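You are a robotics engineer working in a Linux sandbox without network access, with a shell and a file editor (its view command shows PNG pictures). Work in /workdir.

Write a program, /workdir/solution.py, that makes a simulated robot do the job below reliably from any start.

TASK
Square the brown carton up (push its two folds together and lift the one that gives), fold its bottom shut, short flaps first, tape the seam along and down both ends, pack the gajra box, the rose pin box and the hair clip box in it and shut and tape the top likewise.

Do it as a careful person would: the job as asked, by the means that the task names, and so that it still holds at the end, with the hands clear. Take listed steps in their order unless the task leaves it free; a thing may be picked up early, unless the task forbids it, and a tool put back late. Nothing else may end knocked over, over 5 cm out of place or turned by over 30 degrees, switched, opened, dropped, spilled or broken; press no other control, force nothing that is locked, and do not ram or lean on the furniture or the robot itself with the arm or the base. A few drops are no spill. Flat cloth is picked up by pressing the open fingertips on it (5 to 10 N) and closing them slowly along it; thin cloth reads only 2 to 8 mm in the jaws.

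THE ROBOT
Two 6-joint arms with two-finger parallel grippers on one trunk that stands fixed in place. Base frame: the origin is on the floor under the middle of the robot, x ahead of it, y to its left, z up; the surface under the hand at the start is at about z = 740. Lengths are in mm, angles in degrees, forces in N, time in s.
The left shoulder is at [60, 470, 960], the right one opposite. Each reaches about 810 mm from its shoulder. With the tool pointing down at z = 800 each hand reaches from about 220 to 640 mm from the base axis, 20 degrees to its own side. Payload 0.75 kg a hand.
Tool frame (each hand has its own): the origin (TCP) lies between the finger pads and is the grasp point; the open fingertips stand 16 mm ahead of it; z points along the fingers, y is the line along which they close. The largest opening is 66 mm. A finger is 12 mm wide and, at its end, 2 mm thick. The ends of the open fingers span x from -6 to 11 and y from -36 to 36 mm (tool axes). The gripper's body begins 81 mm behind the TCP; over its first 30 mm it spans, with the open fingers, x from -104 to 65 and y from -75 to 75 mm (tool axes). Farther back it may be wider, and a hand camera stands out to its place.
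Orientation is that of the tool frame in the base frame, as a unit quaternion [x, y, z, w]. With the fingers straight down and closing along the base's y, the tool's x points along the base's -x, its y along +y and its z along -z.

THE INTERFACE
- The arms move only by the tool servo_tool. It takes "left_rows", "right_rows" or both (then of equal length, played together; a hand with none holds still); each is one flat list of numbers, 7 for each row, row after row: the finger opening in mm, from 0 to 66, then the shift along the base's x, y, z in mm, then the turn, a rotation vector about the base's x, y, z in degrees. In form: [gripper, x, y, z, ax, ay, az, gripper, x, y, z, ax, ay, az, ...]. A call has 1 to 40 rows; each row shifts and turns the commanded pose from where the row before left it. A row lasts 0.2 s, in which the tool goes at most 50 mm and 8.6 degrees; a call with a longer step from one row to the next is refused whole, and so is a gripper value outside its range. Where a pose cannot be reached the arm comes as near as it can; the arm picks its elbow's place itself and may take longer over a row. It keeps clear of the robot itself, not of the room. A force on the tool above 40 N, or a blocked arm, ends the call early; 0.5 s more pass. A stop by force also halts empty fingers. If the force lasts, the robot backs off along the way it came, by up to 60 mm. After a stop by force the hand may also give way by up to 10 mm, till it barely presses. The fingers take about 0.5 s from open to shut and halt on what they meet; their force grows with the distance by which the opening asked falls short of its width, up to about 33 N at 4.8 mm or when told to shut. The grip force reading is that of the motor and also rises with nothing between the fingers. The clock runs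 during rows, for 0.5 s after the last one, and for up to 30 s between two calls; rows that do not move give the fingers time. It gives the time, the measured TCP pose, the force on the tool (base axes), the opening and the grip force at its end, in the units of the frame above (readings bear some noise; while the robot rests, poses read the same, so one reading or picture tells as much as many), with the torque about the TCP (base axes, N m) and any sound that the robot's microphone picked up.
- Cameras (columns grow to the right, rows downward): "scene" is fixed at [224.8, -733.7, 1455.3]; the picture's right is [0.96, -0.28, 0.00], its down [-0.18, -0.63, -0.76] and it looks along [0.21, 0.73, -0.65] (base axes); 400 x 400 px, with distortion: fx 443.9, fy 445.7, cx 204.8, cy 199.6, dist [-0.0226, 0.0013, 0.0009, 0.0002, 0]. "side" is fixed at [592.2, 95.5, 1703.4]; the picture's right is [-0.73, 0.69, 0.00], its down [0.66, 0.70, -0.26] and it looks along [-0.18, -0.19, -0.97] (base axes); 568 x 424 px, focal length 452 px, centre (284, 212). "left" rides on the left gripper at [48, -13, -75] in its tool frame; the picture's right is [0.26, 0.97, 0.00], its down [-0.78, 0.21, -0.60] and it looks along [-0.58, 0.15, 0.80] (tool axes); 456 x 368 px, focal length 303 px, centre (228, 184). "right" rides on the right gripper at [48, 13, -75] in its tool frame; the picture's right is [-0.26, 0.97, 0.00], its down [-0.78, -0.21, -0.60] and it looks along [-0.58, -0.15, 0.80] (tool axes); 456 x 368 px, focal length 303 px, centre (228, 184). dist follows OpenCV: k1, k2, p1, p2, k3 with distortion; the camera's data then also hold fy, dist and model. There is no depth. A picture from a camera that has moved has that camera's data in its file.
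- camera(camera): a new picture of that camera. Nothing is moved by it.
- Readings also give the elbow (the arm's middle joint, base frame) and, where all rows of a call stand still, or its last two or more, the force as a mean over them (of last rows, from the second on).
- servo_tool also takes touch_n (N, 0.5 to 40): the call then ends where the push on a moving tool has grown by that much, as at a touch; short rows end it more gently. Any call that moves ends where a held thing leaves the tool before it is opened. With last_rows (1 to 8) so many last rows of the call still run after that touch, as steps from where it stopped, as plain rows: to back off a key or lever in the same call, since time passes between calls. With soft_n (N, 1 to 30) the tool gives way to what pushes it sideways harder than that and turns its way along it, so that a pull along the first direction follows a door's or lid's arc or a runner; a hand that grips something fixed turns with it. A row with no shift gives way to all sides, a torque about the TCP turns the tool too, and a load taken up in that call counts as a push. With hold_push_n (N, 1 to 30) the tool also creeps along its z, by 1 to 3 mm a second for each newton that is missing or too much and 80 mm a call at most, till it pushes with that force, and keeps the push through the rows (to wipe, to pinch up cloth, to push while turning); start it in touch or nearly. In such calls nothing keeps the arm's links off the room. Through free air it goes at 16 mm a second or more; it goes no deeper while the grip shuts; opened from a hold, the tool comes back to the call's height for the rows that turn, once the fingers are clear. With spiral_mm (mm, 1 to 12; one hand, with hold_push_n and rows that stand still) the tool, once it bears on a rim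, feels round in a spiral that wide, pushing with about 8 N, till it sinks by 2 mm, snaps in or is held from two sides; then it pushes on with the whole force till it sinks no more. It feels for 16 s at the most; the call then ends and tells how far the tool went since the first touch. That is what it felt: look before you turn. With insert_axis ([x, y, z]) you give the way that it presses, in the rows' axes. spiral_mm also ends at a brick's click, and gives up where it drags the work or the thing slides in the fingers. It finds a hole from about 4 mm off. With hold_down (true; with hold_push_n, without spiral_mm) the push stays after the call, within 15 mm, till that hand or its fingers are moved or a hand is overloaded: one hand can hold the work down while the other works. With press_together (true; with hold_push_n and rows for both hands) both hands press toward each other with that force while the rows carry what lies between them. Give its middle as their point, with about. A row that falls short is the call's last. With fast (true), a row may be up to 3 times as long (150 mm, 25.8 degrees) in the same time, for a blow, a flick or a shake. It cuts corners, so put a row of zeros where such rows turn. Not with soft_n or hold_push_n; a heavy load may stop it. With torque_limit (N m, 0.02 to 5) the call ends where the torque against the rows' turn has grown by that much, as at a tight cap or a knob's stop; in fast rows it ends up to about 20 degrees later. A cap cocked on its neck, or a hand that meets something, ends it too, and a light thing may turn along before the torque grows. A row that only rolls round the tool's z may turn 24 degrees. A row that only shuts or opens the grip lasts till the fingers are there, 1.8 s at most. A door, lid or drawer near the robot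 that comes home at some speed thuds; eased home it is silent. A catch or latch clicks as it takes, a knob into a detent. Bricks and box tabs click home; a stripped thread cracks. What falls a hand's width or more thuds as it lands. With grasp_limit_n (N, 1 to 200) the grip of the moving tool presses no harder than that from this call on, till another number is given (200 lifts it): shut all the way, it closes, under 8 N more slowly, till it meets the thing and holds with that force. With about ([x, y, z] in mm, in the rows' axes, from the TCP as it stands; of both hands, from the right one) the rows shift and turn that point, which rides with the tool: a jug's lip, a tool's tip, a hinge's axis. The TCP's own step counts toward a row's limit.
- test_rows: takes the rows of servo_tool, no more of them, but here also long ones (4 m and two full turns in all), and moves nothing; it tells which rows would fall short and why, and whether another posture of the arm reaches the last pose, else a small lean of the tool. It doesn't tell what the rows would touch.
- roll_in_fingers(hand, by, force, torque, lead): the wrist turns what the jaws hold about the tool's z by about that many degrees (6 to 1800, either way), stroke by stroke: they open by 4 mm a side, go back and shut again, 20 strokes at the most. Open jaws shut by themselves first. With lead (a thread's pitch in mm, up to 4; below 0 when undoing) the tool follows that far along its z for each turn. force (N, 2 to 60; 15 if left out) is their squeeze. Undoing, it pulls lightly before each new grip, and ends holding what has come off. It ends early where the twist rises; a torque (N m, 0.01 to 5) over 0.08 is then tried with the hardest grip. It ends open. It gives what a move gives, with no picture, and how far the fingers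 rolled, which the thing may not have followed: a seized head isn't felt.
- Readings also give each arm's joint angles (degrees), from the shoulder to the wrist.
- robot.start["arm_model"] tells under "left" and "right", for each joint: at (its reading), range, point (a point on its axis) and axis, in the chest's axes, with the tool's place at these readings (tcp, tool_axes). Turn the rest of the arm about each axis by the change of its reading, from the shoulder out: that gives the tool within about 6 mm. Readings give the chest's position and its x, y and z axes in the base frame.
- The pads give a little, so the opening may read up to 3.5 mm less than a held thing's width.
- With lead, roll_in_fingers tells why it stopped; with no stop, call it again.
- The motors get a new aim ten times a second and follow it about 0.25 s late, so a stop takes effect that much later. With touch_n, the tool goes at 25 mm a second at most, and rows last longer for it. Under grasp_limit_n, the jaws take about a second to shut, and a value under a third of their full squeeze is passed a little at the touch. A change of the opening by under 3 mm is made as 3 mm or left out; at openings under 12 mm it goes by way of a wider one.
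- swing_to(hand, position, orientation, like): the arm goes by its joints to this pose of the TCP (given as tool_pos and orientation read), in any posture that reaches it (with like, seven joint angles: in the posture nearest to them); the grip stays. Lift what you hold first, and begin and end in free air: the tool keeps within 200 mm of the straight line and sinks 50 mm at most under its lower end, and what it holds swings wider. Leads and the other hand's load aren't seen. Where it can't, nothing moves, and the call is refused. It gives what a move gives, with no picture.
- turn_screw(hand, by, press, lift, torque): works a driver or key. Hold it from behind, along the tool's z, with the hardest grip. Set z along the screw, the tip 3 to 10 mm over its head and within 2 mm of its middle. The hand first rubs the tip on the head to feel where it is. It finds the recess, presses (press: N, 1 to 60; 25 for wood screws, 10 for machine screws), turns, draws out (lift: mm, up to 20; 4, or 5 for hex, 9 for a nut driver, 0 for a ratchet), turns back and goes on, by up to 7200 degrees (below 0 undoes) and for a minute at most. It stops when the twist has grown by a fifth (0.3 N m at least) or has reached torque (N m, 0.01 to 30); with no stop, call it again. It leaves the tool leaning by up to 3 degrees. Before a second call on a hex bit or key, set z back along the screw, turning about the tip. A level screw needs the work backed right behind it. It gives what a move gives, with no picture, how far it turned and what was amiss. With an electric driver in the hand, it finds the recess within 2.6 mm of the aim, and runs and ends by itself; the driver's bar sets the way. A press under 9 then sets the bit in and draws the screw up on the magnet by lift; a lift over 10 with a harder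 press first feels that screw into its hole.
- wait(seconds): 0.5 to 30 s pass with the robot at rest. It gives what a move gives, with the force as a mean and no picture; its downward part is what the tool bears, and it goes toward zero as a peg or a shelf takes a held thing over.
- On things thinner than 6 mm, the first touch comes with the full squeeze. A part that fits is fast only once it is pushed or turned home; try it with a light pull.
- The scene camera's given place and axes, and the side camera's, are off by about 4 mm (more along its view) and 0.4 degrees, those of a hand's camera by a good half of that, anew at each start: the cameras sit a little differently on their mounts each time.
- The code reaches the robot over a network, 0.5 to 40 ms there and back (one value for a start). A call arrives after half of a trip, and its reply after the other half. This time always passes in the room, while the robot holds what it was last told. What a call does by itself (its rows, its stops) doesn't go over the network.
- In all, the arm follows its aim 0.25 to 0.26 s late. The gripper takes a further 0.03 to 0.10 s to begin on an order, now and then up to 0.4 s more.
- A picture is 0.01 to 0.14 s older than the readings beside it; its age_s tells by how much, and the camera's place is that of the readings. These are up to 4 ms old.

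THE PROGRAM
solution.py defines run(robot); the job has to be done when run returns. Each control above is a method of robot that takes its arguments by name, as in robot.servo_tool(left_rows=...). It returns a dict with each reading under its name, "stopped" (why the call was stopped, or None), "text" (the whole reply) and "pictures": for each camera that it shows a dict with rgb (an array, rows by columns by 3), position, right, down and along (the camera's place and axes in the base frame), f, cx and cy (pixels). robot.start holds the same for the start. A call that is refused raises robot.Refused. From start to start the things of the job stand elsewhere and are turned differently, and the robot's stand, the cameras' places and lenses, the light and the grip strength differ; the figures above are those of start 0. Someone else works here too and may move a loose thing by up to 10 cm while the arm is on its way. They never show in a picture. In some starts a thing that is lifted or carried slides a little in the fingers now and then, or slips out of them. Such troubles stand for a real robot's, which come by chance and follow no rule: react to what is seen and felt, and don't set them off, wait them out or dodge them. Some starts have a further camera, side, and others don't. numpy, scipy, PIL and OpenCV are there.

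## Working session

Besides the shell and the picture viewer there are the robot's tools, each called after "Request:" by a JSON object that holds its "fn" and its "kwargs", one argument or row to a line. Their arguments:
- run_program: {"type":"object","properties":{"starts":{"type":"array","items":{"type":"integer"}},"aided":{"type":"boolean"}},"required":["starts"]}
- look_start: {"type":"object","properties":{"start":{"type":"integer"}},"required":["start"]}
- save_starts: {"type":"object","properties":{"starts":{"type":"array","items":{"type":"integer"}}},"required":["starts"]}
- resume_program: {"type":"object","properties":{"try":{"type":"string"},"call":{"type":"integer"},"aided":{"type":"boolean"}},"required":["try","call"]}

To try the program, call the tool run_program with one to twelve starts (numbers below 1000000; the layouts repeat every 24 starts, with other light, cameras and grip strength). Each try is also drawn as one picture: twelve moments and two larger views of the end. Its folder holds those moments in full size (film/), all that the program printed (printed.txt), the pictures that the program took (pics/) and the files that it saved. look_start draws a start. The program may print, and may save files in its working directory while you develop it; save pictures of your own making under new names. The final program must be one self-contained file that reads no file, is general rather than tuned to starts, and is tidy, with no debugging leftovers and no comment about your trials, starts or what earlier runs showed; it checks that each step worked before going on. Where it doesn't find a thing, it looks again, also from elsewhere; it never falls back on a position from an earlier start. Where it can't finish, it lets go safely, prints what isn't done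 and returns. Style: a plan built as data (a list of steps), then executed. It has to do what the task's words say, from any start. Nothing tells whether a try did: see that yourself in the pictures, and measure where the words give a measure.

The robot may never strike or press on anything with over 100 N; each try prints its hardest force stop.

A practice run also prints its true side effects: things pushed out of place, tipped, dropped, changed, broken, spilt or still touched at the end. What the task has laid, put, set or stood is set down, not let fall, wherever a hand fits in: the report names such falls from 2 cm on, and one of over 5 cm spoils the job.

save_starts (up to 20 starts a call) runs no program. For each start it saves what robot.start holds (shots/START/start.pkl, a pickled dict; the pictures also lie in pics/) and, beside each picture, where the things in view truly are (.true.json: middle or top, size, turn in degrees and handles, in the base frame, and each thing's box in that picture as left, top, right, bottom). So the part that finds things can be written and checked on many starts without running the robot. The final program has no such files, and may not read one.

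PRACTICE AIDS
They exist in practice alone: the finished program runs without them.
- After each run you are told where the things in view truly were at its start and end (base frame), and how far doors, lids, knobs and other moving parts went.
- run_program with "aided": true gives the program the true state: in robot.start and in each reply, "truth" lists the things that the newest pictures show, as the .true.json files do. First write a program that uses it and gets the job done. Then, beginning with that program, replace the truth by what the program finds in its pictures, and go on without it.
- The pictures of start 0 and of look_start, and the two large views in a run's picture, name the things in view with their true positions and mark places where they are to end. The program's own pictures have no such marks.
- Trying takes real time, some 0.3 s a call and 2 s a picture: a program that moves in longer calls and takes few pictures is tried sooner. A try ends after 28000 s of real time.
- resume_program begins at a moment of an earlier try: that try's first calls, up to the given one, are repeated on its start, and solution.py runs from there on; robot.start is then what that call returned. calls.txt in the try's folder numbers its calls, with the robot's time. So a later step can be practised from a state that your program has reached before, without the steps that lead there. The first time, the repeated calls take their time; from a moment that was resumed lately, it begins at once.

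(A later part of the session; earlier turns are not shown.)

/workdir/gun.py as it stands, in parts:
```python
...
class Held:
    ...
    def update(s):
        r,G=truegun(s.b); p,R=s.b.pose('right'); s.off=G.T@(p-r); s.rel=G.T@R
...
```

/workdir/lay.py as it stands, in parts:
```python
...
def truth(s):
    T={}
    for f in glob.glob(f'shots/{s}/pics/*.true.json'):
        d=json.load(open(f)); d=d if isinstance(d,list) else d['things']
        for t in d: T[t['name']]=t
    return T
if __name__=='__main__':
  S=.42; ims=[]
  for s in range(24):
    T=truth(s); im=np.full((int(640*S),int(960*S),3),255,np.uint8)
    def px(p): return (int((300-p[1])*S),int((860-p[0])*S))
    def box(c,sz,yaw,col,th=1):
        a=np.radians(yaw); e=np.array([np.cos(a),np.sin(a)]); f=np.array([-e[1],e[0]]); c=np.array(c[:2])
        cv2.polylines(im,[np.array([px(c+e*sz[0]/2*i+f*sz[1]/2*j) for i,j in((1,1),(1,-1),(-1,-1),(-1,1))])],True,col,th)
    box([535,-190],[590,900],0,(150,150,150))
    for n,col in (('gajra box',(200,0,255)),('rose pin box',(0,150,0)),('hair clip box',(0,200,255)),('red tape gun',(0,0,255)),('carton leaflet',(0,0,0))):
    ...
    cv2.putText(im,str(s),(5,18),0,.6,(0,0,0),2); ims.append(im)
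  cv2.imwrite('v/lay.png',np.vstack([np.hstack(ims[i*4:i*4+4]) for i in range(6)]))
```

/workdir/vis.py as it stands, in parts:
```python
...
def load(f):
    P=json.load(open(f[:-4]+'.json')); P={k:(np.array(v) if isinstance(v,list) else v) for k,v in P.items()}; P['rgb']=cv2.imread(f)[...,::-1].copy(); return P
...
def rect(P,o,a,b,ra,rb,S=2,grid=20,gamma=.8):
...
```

```bash
cd /workdir && python3 - <<'E'
s=open('lay.py').read()
s=s.replace("if __name__=='__main__':","def layout(s):\n    T={}\n    for d in glob.glob('shots/*'):\n        if int(d[6:])%24==s%24: T.update(truth(d[6:]))\n    return T\nif __name__=='__main__':").replace("T=truth(s); im","T=layout(s); im").replace("box([535,-190],[590,900]","box([548,-132],[604,808]").replace("S=.42","S=.4").replace("ims[i*4:i*4+4]) for i in range(6)","ims[i*6:i*6+6]) for i in range(4)")
open('lay.py','w').write(s)
E
python3 lay.py; cat e2.py | head -60; cat e12b.py e13.py | cut -c1-260
```

```text
def frontframe(b):
    t=b.T['brown carton front bottom flap']; u=V(*t['axis']); u=u*np.sign(u[1]); u[2]=0; u=unit(u); v=np.cross(u,Z)
    c=V(*t['pivot'])+v*45.5; c[2]=740
    return c,u,v
def run(robot):
    b=Bot(robot); b.cam('side'); c,u,v=frontframe(b); print(c,u,v,b.T['brown carton front bottom flap'])
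    RR=rot(v,5)@tool(-Z,-v); RL=rot(u,-47)@tool(-Z,u)
    L=c+u*35-v*106+Z*4
    b.by('left',u*10+Z*80)
    print(ik('left',*PT('left',L,RL)[:2]))
    b.play({'left':[PT('left',L+u*130-v*60+Z*100,RL,66),PT('left',L-v*30+Z*50,RL,66),PT('left',L+Z*15,RL,66)]},still=2); b.show('at')
    b.play({'left':[PT('left',L,RL,66,-Z*10)]},step=5,still=2); b.show('pin')
    def wp(a,r=120): return c+u*(-100-r*np.cos(np.radians(a))-9*np.sin(np.radians(a)))+Z*(3+r*np.sin(np.radians(a))-4*np.cos(np.radians(a)))
    def arc(*A,n=2):
        for a in A:
            b.play({'right':[PT('right',wp(a)-u*max(0,(111-a)*.35),RR,30)]},step=8,still=n); b.show(f'arc {a}'); b.carton()
    arc(60,80,100,115,125,135); b.cam('side')
    arc(120,100,85,70)
    arc(100,125,145); b.cam('side')
    arc(125,105,90,75)
    b.cam('side','scene')
def run(robot):
    b=Bot(robot); b.cam('side')
    b.by('right',Z*60,step=12); b.go('right',b.cmd['right'][0]+Z*65,rot(az(-40),15)@b.cmd['right'][1]); b.show('up'); b.go('right',V(330,-300,1040)); b.cam('side'); b.carton()
    m,e,s,a=stand(b); print(m,e,s,a)
    o=np.cross(s,Z); o*=np.sign(o@e)
    pinchfold(b,'right',m-e*100+o*100,-o,100,158,[10,20,30,40,50,60]); b.cam('side')
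def run(robot):
    b=Bot(robot); b.cam('side'); R0=tool(-Z,az(50)*np.sign(b.pose('right')[1][:,1]@az(50))); b.nB=50; b.g['right']=0
    b.cmd['right']=(V(420,-75,911),R0) if 0 else b.cmd['right']
    m=V(365,-90,897)
    def hinge(name,d):
        t=b.T['brown carton back wall']; nB=az(b.nB); e=rot(Z,90)@nB; c=V(*t['centre']); c[2]=898
        return c-nB*(1.75+d)+e*(100 if name=='left' else -100)
    holdat(b,m+az(0)*72,0,R0,50); b.cam('side'); print(b.T['brown carton back wall'],b.pose('right')[0])
    push(b,'left',hinge('left',45),az(90))
    holdat(b,m+az(-180)*72,-180,R0,50); b.cam('side'); print(b.T['brown carton back wall'],b.pose('right')[0])
    push(b,'left',hinge('right',50),az(90),pre=20)
    holdat(b,m+az(-105)*72,-105,R0,50); b.cam('side'); print(b.T['brown carton back wall'],b.pose('right')[0])
    c=V(*b.T['brown carton back wall']['centre']); c[2]=902
    push(b,'left',c+az(75)*141.75,az(75),pre=20,end=96,F=6); b.cam('side','scene')
```

View /workdir/v/lay.png

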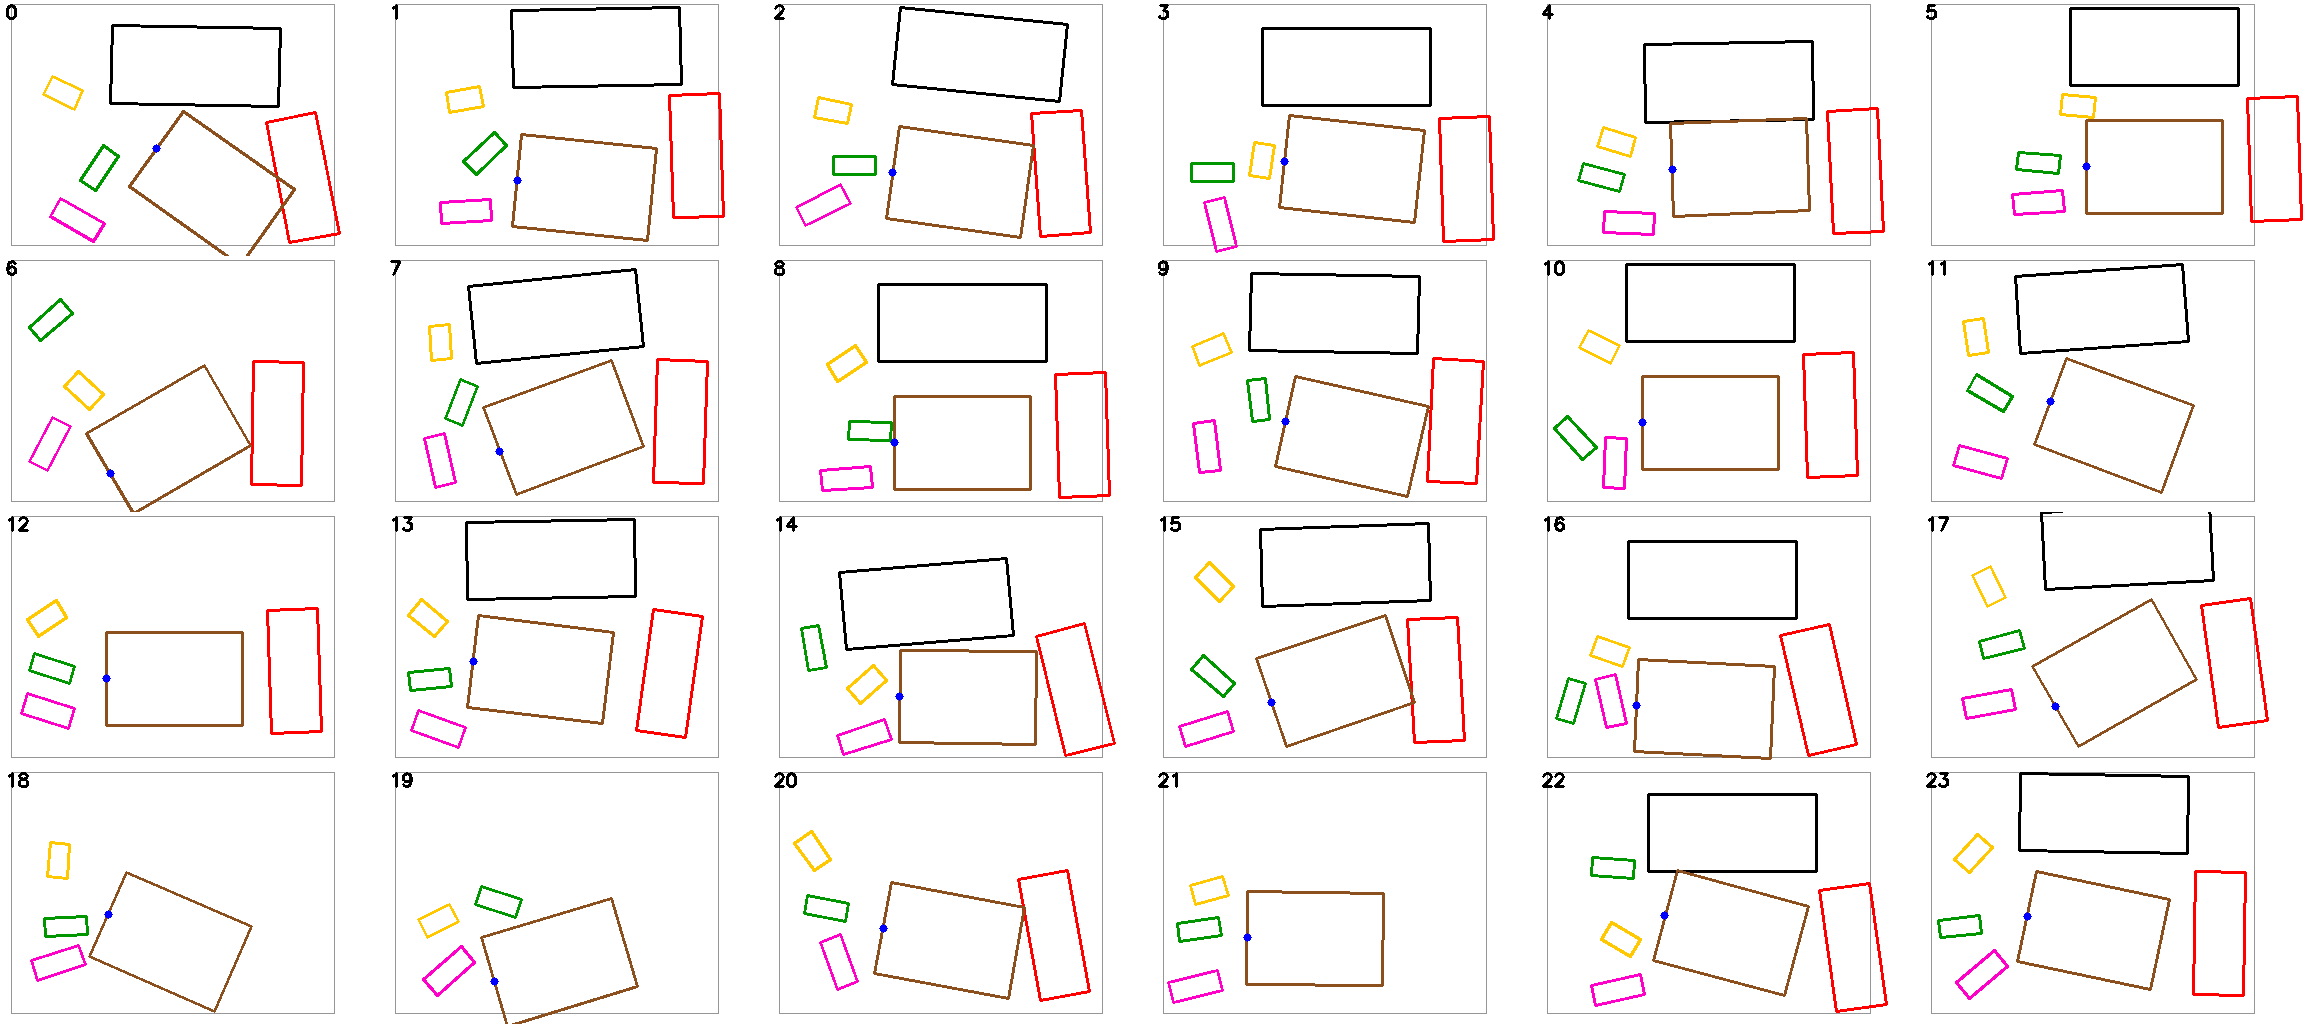

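```bash
cd /workdir && python3 - <<'E'
from vis import *
ims=[]
for s in range(24):
    P=load(f'shots/{s}/pics/000_side.png')
    im=rect(P,np.array([0,0,740.]),np.array([0,-1.,0]),np.array([-1.,0,0]),(-400,750),(-950,-150),S=.33,grid=0)
    for y in (0,100,200,300): cv2.line(im,(int((400-y)*.33),0),(int((400-y)*.33),8 if y else 20),(255,0,0),1); cv2.line(im,(int((400-y)*.33),255),(int((400-y)*.33),264),(255,0,0),1)
    cv2.circle(im,(int(425*.33),int(580*.33)),int(130*.33),(0,255,255),1)
    cv2.putText(im,str(s),(3,16),0,.6,(255,255,0),2); ims.append(im[...,::-1])
cv2.imwrite('v/a.png',np.vstack([np.hstack(ims[i*6:i*6+6]) for i in range(4)]))
E
```

```text
(no output)
```

View /workdir/v/a.png

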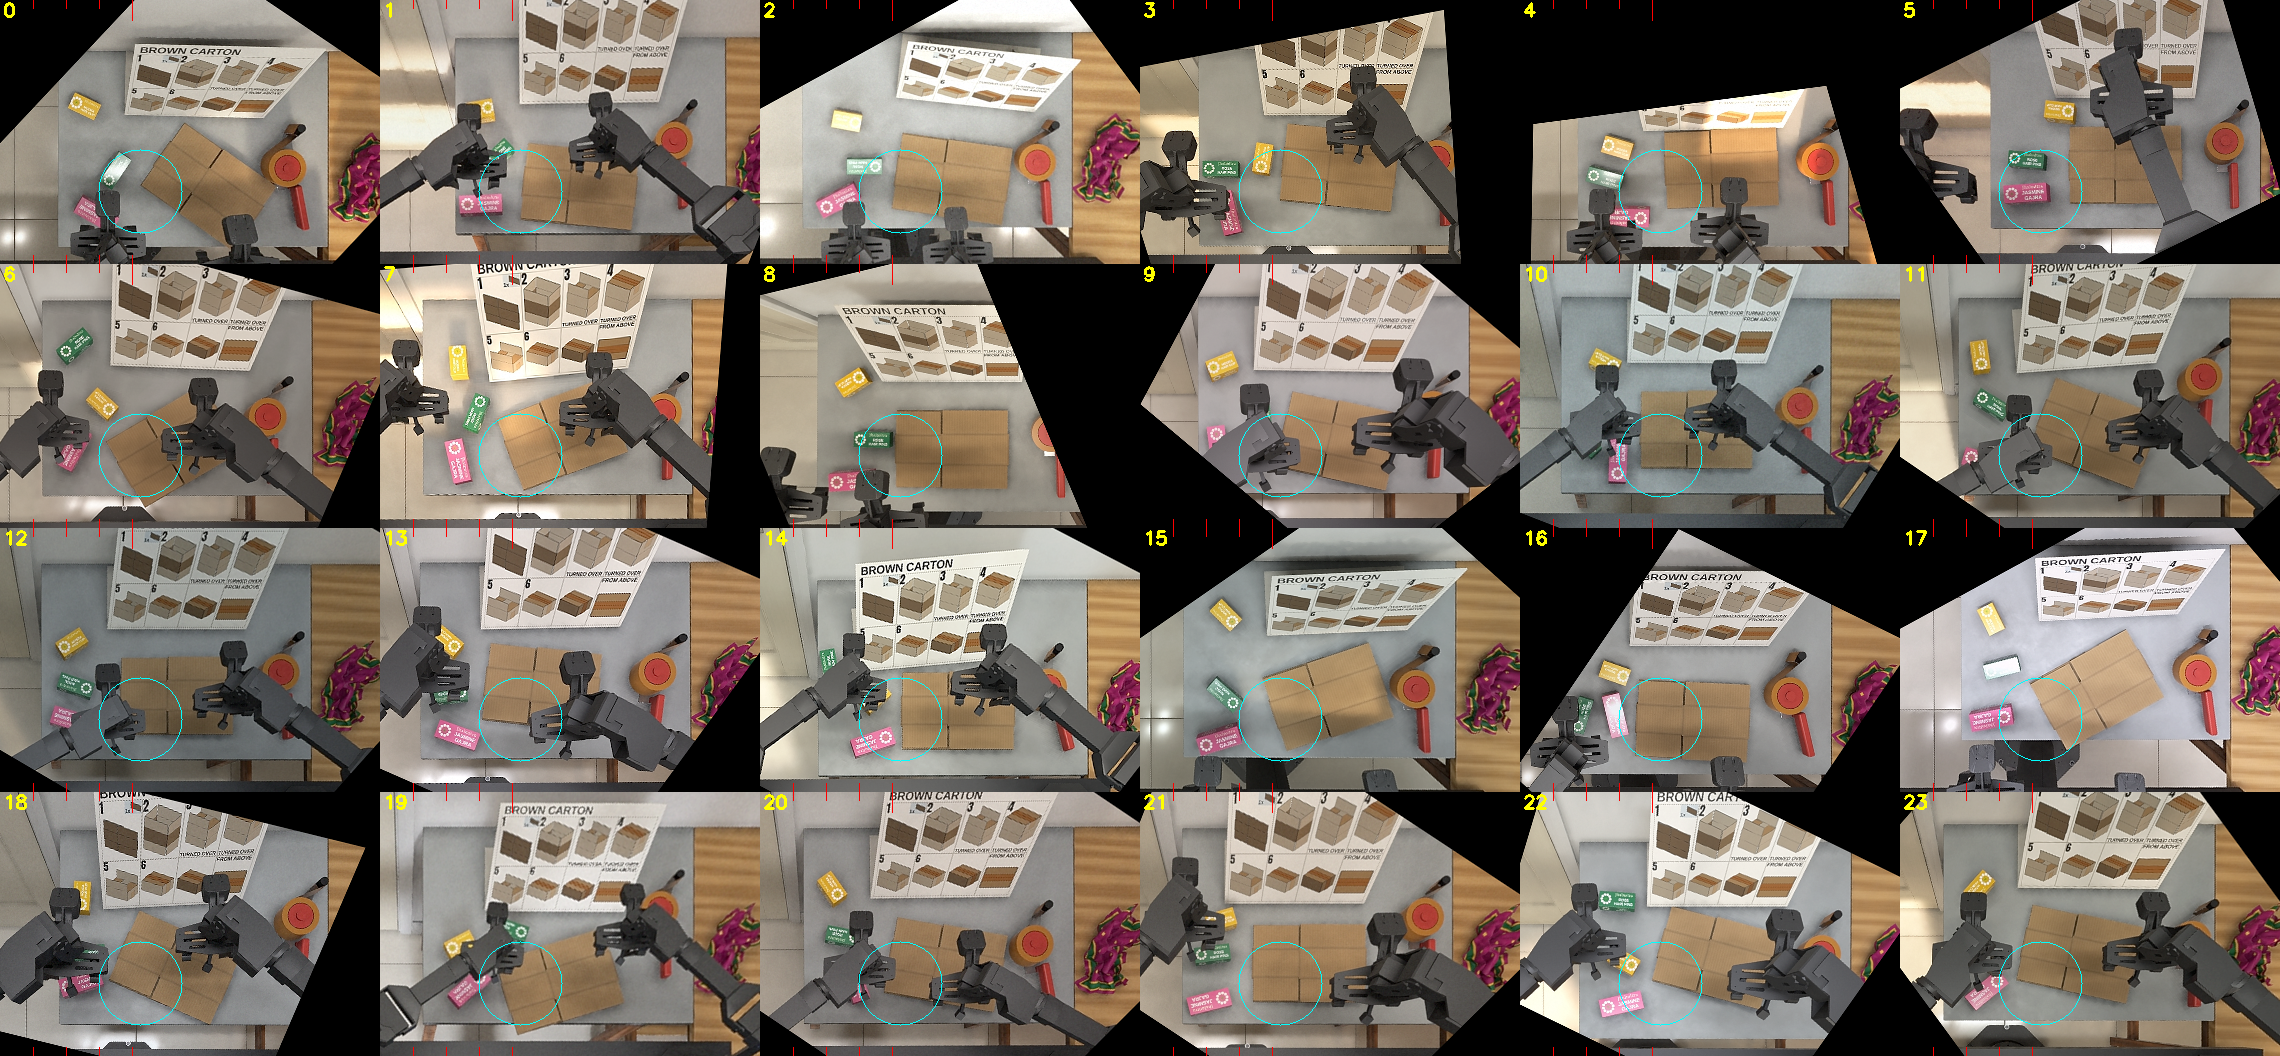

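```bash
cd /workdir
for r in 018 020 033; do d=$(ls -d runs/${r}_*); echo "== $d"; sed -n '/^def run/,$p' $d/solution.py | cut -c1-240; cut -c1-170 $d/log.txt | head -24; done; grep -n -A8 "^def holdat\|^def push" runs/033*/solution.py | cut -c1-220
```

```text
== runs/018_start12
def run(robot):
    b=Bot(robot); c,u,v=V(443,-136,740),Y,X
    def RLf(t): return rot(v,-t)@tool(-Z,u)
    RL=RLf(47); RR=rot(v,5)@tool(-Z,-v)
    def corner(a,sh=0): return c+u*(-34-sh-140*np.cos(np.radians(a)))+Z*(3+140*np.sin(np.radians(a)))
    b.cmd['left']=PT('left',c+u*(173-85),RL,0,-u*4)[:2]; b.cmd['right']=PT('right',corner(105,85)-u*12-Z*20,RR,40,u*4)[:2]; b.g={'left':0,'right':40}
    def arc(a,sh,tl,F,n=3):
        b.play({'left':[PT('left',c+u*(173-sh)+Z*0,RLf(tl),0,-u*F)],'right':[PT('right',corner(a,sh)-u*12-Z*20,RR,40,u*F)]},step=5,still=n); b.show(f'arc {a}'); b.carton()
    b.carton()
    for i in range(2): b.take(robot.wait(seconds=30)); b.carton()
    def back():
      for a in [(85,85,45,2),(75,85,45,1),(65,85,45,0),(55,85,45,0),(45,85,45,0),(40,85,45,0)]: arc(*a)
      b.take(robot.wait(seconds=20)); b.carton()
    back()
    for a in [(60,85,45,4),(85,85,45,4),(105,85,47,4),(120,85,47,4)]: arc(*a)
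    b.cam('side')
    arc(100,85,47,4)
    back()
    LW=103 RW=103  root [457.0, -157.0, 744.0] yaw -88.0 tilt 2
    LW=104 RW=104  root [457.0, -158.0, 745.0] yaw -88.0 tilt 2
    LW=105 RW=105  root [457.0, -160.0, 745.0] yaw -88.0 tilt 2
[101.8] arc 85: L [444 -34 756] e[7 8 3] F[0 3 5] g0 R [ 442 -271  873] e[ 1  3 -6] F[ 3  1 -1] g40
    LW=87 RW=87  root [455.0, -148.0, 742.0] yaw -88.0 tilt 0
[104.1] arc 75: L [443 -35 756] e[3 5 4] F[0 4 4] g0 R [ 442 -298  869] e[ 0  3 -6] F[ 3  1 -1] g40
    LW=75 RW=75  root [455.0, -147.0, 742.0] yaw -87.0 tilt 0
[106.4] arc 65: L [442 -36 756] e[-1  1  5] F[-1  1  2] g0 R [ 442 -324  861] e[-1  3 -5] F[3 1 0] g40
    LW=63 RW=63  root [454.0, -148.0, 742.0] yaw -87.0 tilt 0
[108.5] arc 55: L [442 -36 756] e[-1  1  5] F[-1  1  2] g0 R [ 443 -345  852] e[ 0  4 -2] F[ 2  1 -1] g40
    LW=57 RW=57  root [454.0, -148.0, 742.0] yaw -87.0 tilt 0
[110.6] arc 45: L [442 -36 756] e[-1  1  5] F[-1  1  2] g0 R [ 443 -363  841] e[0 4 3] F[1 1 1] g40
    LW=57 RW=57  root [454.0, -148.0, 742.0] yaw -87.0 tilt 0
[112.3] arc 40: L [442 -36 756] e[-1  1  5] F[-1  1  2] g0 R [ 444 -372  834] e[2 4 5] F[0 0 1] g40
    LW=57 RW=57  root [454.0, -148.0, 742.0] yaw -87.0 tilt 0
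    LW=57 RW=57  root [454.0, -148.0, 742.0] yaw -87.0 tilt 0
[136.6] arc 60: L [432 -46 757] e[0 3 2] F[1 0 0] g0 R [ 436 -328  854] e[-4 -3 -7] F[ 0 -1 -1] g40
    LW=68 RW=68  root [450.0, -157.0, 742.0] yaw -84.0 tilt 0
[140.3] arc 85: L [432 -46 757] e[0 3 2] F[1 0 0] g0 R [ 437 -269  879] e[-1 -2 -1] F[-3 -2  0] g40
    LW=91 RW=91  root [452.0, -157.0, 748.0] yaw -83.0 tilt 3
[143.4] arc 105: L [450 -32 756] e[19 16  2] F[2 8 0] g0 R [ 444 -240  872] e[  7 -22  -4] F[ -5 -11   0] g40
    LW=105 RBF=5 RW=105  root [466.0, -162.0, 748.0] yaw -86.0 tilt 2
[146.1] arc 120: L [463 -21 756] e[32 27  1] F[ 1 16  3] g0 R [ 452 -228  862] e[ 17 -43   0] F[ -8 -20   8] g40
    LW=111 RBF=7 RW=111  root [479.0, -156.0, 746.0] yaw -87.0 tilt 2
== runs/020_start12
def run(robot):
    b=Bot(robot); b.cam('side'); c,u,v=frontframe(b)
    t=b.T['brown carton back bottom flap']; m=V(*t['centre']); edge=m-v*35
    R=tool(v,Z)
    if ik('right',edge,R)[5]**2>ik('right',edge,tool(v,-Z))[5]**2: R=tool(v,-Z)
    print(ik('right',edge-v*40,R),ik('right',edge+v*60,R))
    b.by('left',u*20+Z*150); b.go('left',V(350,200,950),DOWN)
    b.by('right',-u*10+Z*60,g=50)
    b.play({'right':[PT('right',edge-v*50-u*100+Z*60,slerp(b.cmd['right'][1],R,.5)),PT('right',edge-v*30,R)]},still=3); b.show('front'); print(b.q('right'))
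    e=b.cmd['right'][0]-b.pose('right')[0]; b.by('right',e*[0,0,1]); b.cam('right')
    b.by('right',v*108,step=10,still=2); b.show('in'); b.carton()
    b.grip('right',0); b.show('pinch'); b.carton()
    P=edge+v*78; R1=rot(Z,-35)@rot(Y,90)@rot(Z,-np.degrees(np.arctan2(v[1],v[0])))@R; P1=V(410,-70,893)
    Pm=V(400,-170,960)
    b.play({'right':[PT('right',P+Z*30,R)]},step=10,still=2); b.show('lift'); b.cam('side'); b.carton()
    b.play({'right':[PT('right',Pm,slerp(R,R1,.4)),PT('right',Pm+V(0,40,0),slerp(R,R1,.7)),PT('right',P1+Z*40,R1)]},step=12,turn=4,still=3); b.show('hang'); b.cam('side','scene'); b.carton()
    b.play({'right':[PT('right',P1-Z*2,R1)]},step=5,still=3); b.show('down'); b.carton()
    b.grip('right',40); b.carton(); b.by('right',Z*100-Y*5,step=12); b.go('right',V(330,-300,1000)); b.cam('side','scene'); b.carton()
[  77.4   35.9  141.6 -106.6   89.3   87.6] [  57.6   37.1  132.5 -126.    83.9   81.6]
   extra {'right hand out of reach, approached as far as the arm can': "row 14 (row 14: the arm would meet the robot's body; short by 3.0 mm and 1.0 degrees)"}
   STOPPED None
[171.6] front: L [347 195 949] e[-3 -5 -1] F[ 3 -1  0] g0 R [ 306 -232  868] e[0 0 0] F[-1  0  2] g50
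[  78.3   34.4  143.7 -105.7   88.    87.3]
[175.4] in: L [347 195 949] e[-3 -5 -1] F[ 2 -2  0] g0 R [ 411 -224  868] e[-2  1  0] F[-1 -1  2] g50
    LW=61 RW=61  root [463.0, -146.0, 742.0] yaw -86.0 tilt 0
[177.2] pinch: L [347 195 949] e[-3 -5 -1] F[ 3 -2  0] g0 R [ 411 -224  867] e[-2  1 -1] F[-1 -1  1] g3
    LW=64 RW=61  root [463.0, -155.0, 743.0] yaw -87.0 tilt 1
[178.9] lift: L [347 195 949] e[-3 -5 -1] F[ 2 -2  0] g0 R [ 411 -219  888] e[ -2  -2 -11] F[ 0 -1 -3] g3
    LW=64 RW=61  root [467.0, -152.0, 765.0] yaw -88.0 tilt 1
[185.2] hang: L [347 195 949] e[-3 -5 -1] F[ 3 -2  0] g0 R [408 -68 942] e[-2  1 -7] F[-4 -4 -2] g3
    LW=65 RW=65  root [328.0, 31.0, 870.0] yaw -125.0 tilt 86
[188.1] down: L [347 195 949] e[-3 -5 -1] F[ 3 -2  0] g0 R [413 -69 913] e[3 1 6] F[ 2  2 13] g3
    BBF=2 FTF=2 LW=71 RW=71  root [322.0, 32.0, 856.0] yaw -125.0 tilt 90
    FTF=2 LW=71 RW=71  root [322.0, 32.0, 856.0] yaw -125.0 tilt 90
    FTF=2 LW=71 RW=71  root [322.0, 32.0, 856.0] yaw -125.0 tilt 90
== runs/033_start12
def run(robot):
    b=Bot(robot); b.cam('side'); R0=tool(-Z,az(50)*np.sign(b.pose('right')[1][:,1]@az(50))); b.nB=50; b.g['right']=0
    b.cmd['right']=(V(420,-75,911),R0) if 0 else b.cmd['right']
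    m=V(365,-90,897)
    def hinge(name,d):
        t=b.T['brown carton back wall']; nB=az(b.nB); e=rot(Z,90)@nB; c=V(*t['centre']); c[2]=898
        return c-nB*(1.75+d)+e*(100 if name=='left' else -100)
    holdat(b,m+az(0)*72,0,R0,50); b.cam('side'); print(b.T['brown carton back wall'],b.pose('right')[0])
    push(b,'left',hinge('left',45),az(90))
    holdat(b,m+az(-180)*72,-180,R0,50); b.cam('side'); print(b.T['brown carton back wall'],b.pose('right')[0])
    push(b,'left',hinge('right',50),az(90),pre=20)
    holdat(b,m+az(-105)*72,-105,R0,50); b.cam('side'); print(b.T['brown carton back wall'],b.pose('right')[0])
    c=V(*b.T['brown carton back wall']['centre']); c[2]=902
    push(b,'left',c+az(75)*141.75,az(75),pre=20,end=96,F=6); b.cam('side','scene')
[193.9] held: L [344 241 950] e[0 0 0] F[ 2 -2  0] g0 R [430 -88 912] e[-7  2 -1] F[ 2 -2 13] g3
    BBF=2 BTF=7 LW=64 RW=64  root [297.0, -53.0, 865.0] yaw -87.0 tilt 94
{'name': 'brown carton back wall', 'centre': [430.0, -107.0, 856.0], 'moves': 'turns', 'axis': [0.07, 0.01, 1.0], 'pivot': [434.0, -207.0, 857.0], 'now': 116.1, 'shut_ope
[200.9] fold 0: L [380  13 955] e[ 6  9 -4] F[-2  4  0] g0 R [430 -88 912] e[-7  2 -1] F[ 1 -1 11] g3
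    BBF=2 BTF=7 LBF=3 LW=83 RW=83  root [287.0, -98.0, 864.0] yaw -87.0 tilt 94
[202.9] fold 30: L [379  -9 946] e[ 5  9 -5] F[-3  6  0] g0 R [430 -88 912] e[-7  2 -1] F[ 2 -1 10] g3
    BTF=8 LBF=6 LW=108 RW=108  root [296.0, -157.0, 863.0] yaw -87.0 tilt 93
[205.0] fold 60: L [379 -27 926] e[ 2  8 -6] F[-5  8  1] g0 R [431 -89 912] e[-6  1 -2] F[ 3 -2 10] g3
    BTF=8 LBF=4 LTF=-2 LW=125 RW=125  root [318.0, -193.0, 862.0] yaw -87.0 tilt 93
[207.1] fold 90: L [384 -36 914] e[2 4 9] F[-5  9  9] g0 R [433 -89 911] e[-4  1 -2] F[ 4 -1  7] g3
    BTF=8 LTF=-4 LW=134 RW=134  root [333.0, -210.0, 862.0] yaw -88.0 tilt 93
[208.6] fold 104: L [386 -38 914] e[ 2  0 20] F[-6  8 15] g0 R [434 -91 911] e[-3 -1 -2] F[5 1 5] g3
    BTF=8 LTF=-4 LW=135 RW=135  root [336.0, -212.0, 862.0] yaw -88.0 tilt 94
    BTF=8 LTF=-2 LW=88 RW=88  root [289.0, -109.0, 864.0] yaw -88.0 tilt 93
[219.7] held: L [385 115 972] e[ 2  0 -6] F[ 2 -2 -1] g0 R [283 -84 912] e[-10   6  -1] F[ 0 -1  6] g3
    LW=88 RW=88  root [431.0, -69.0, 859.0] yaw 93.0 tilt 91
{'name': 'brown carton back wall', 'centre': [287.0, -72.0, 856.0], 'moves': 'turns', 'axis': [-0.02, 0.0, 1.0], 'pivot': [283.0, 28.0, 856.0], 'now': 92.2, 'shut_open': 
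[223.3] fold 0: L [333  47 957] e[ 2  7 -1] F[-2  2  1] g0 R [283 -84 912] e[-10   6  -1] F[ 0 -1  7] g3
    LW=88 RW=88  root [431.0, -69.0, 859.0] yaw 93.0 tilt 91
[225.2] fold 30: L [336  26 949] e[ 4  8 -3] F[-1  3  0] g0 R [283 -84 912] e[-10   6  -1] F[ 0 -1  6] g3
    LW=65 RW=65  root [421.0, -123.0, 859.0] yaw 93.0 tilt 91
[227.3] fold 60: L [340  11 930] e[ 7 10 -3] F[-1  4  0] g0 R [283 -84 912] e[-10   6  -1] F[-1 -2  7] g3
    LW=54 RW=54  root [409.0, -148.0, 858.0] yaw 93.0 tilt 91
[229.4] fold 90: L [343   4 908] e[6 9 1] F[0 2 1] g0 R [283 -84 912] e[-10   6  -1] F[ 0 -1  7] g3
190:def holdat(b,P,nB,R0,n0,lift=22):
191-    """carry the pinched carton so that its held wall faces nB, fingertips at P"""
192-    p0=b.cmd['right'][0]+b.cmd['right'][1][:,2]*16; a0=b.nB; a1=nB; path=[]
193-    m0=p0-az(a0)*72; m1=P-az(a1)*72; n=int(abs(a1-a0)//20)+1
194-    for f in np.linspace(0,1,n+1):
195-        a=a0+(a1-a0)*f; path.append(PT('right',m0+(m1-m0)*f+az(a)*72+Z*lift,rot(Z,a-n0)@R0))
196-    b.play({'right':path+[PT('right',P,rot(Z,a1-n0)@R0)]},step=15,turn=6,still=2); b.nB=nB; b.show('held'); b.carton()
197:def push(b,h,H,o,pre=45,end=104,r=48,tilt=50,F=4,stages=([0],[15,30],[45,60],[75,90])):
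198-    R=inward(-o,tilt)
199-    def fp(A,F=0,off=0,r=r):
200-        a=np.radians(A); n=o*np.cos(a)+Z*np.sin(a)
201-        return PT(h,H+r*(Z*np.cos(a)-o*np.sin(a))+(7+off)*n,R,0,-n*F)
202-    b.play({h:[fp(0,0,pre+30),fp(0,0,pre)]},still=1)
203-    for AA in (*stages,[end]):
204-        b.play({h:[fp(A,F) for A in AA]},step=6,still=2); b.show(f'fold {AA[-1]}'); b.carton()
205-    b.cam('side')
```

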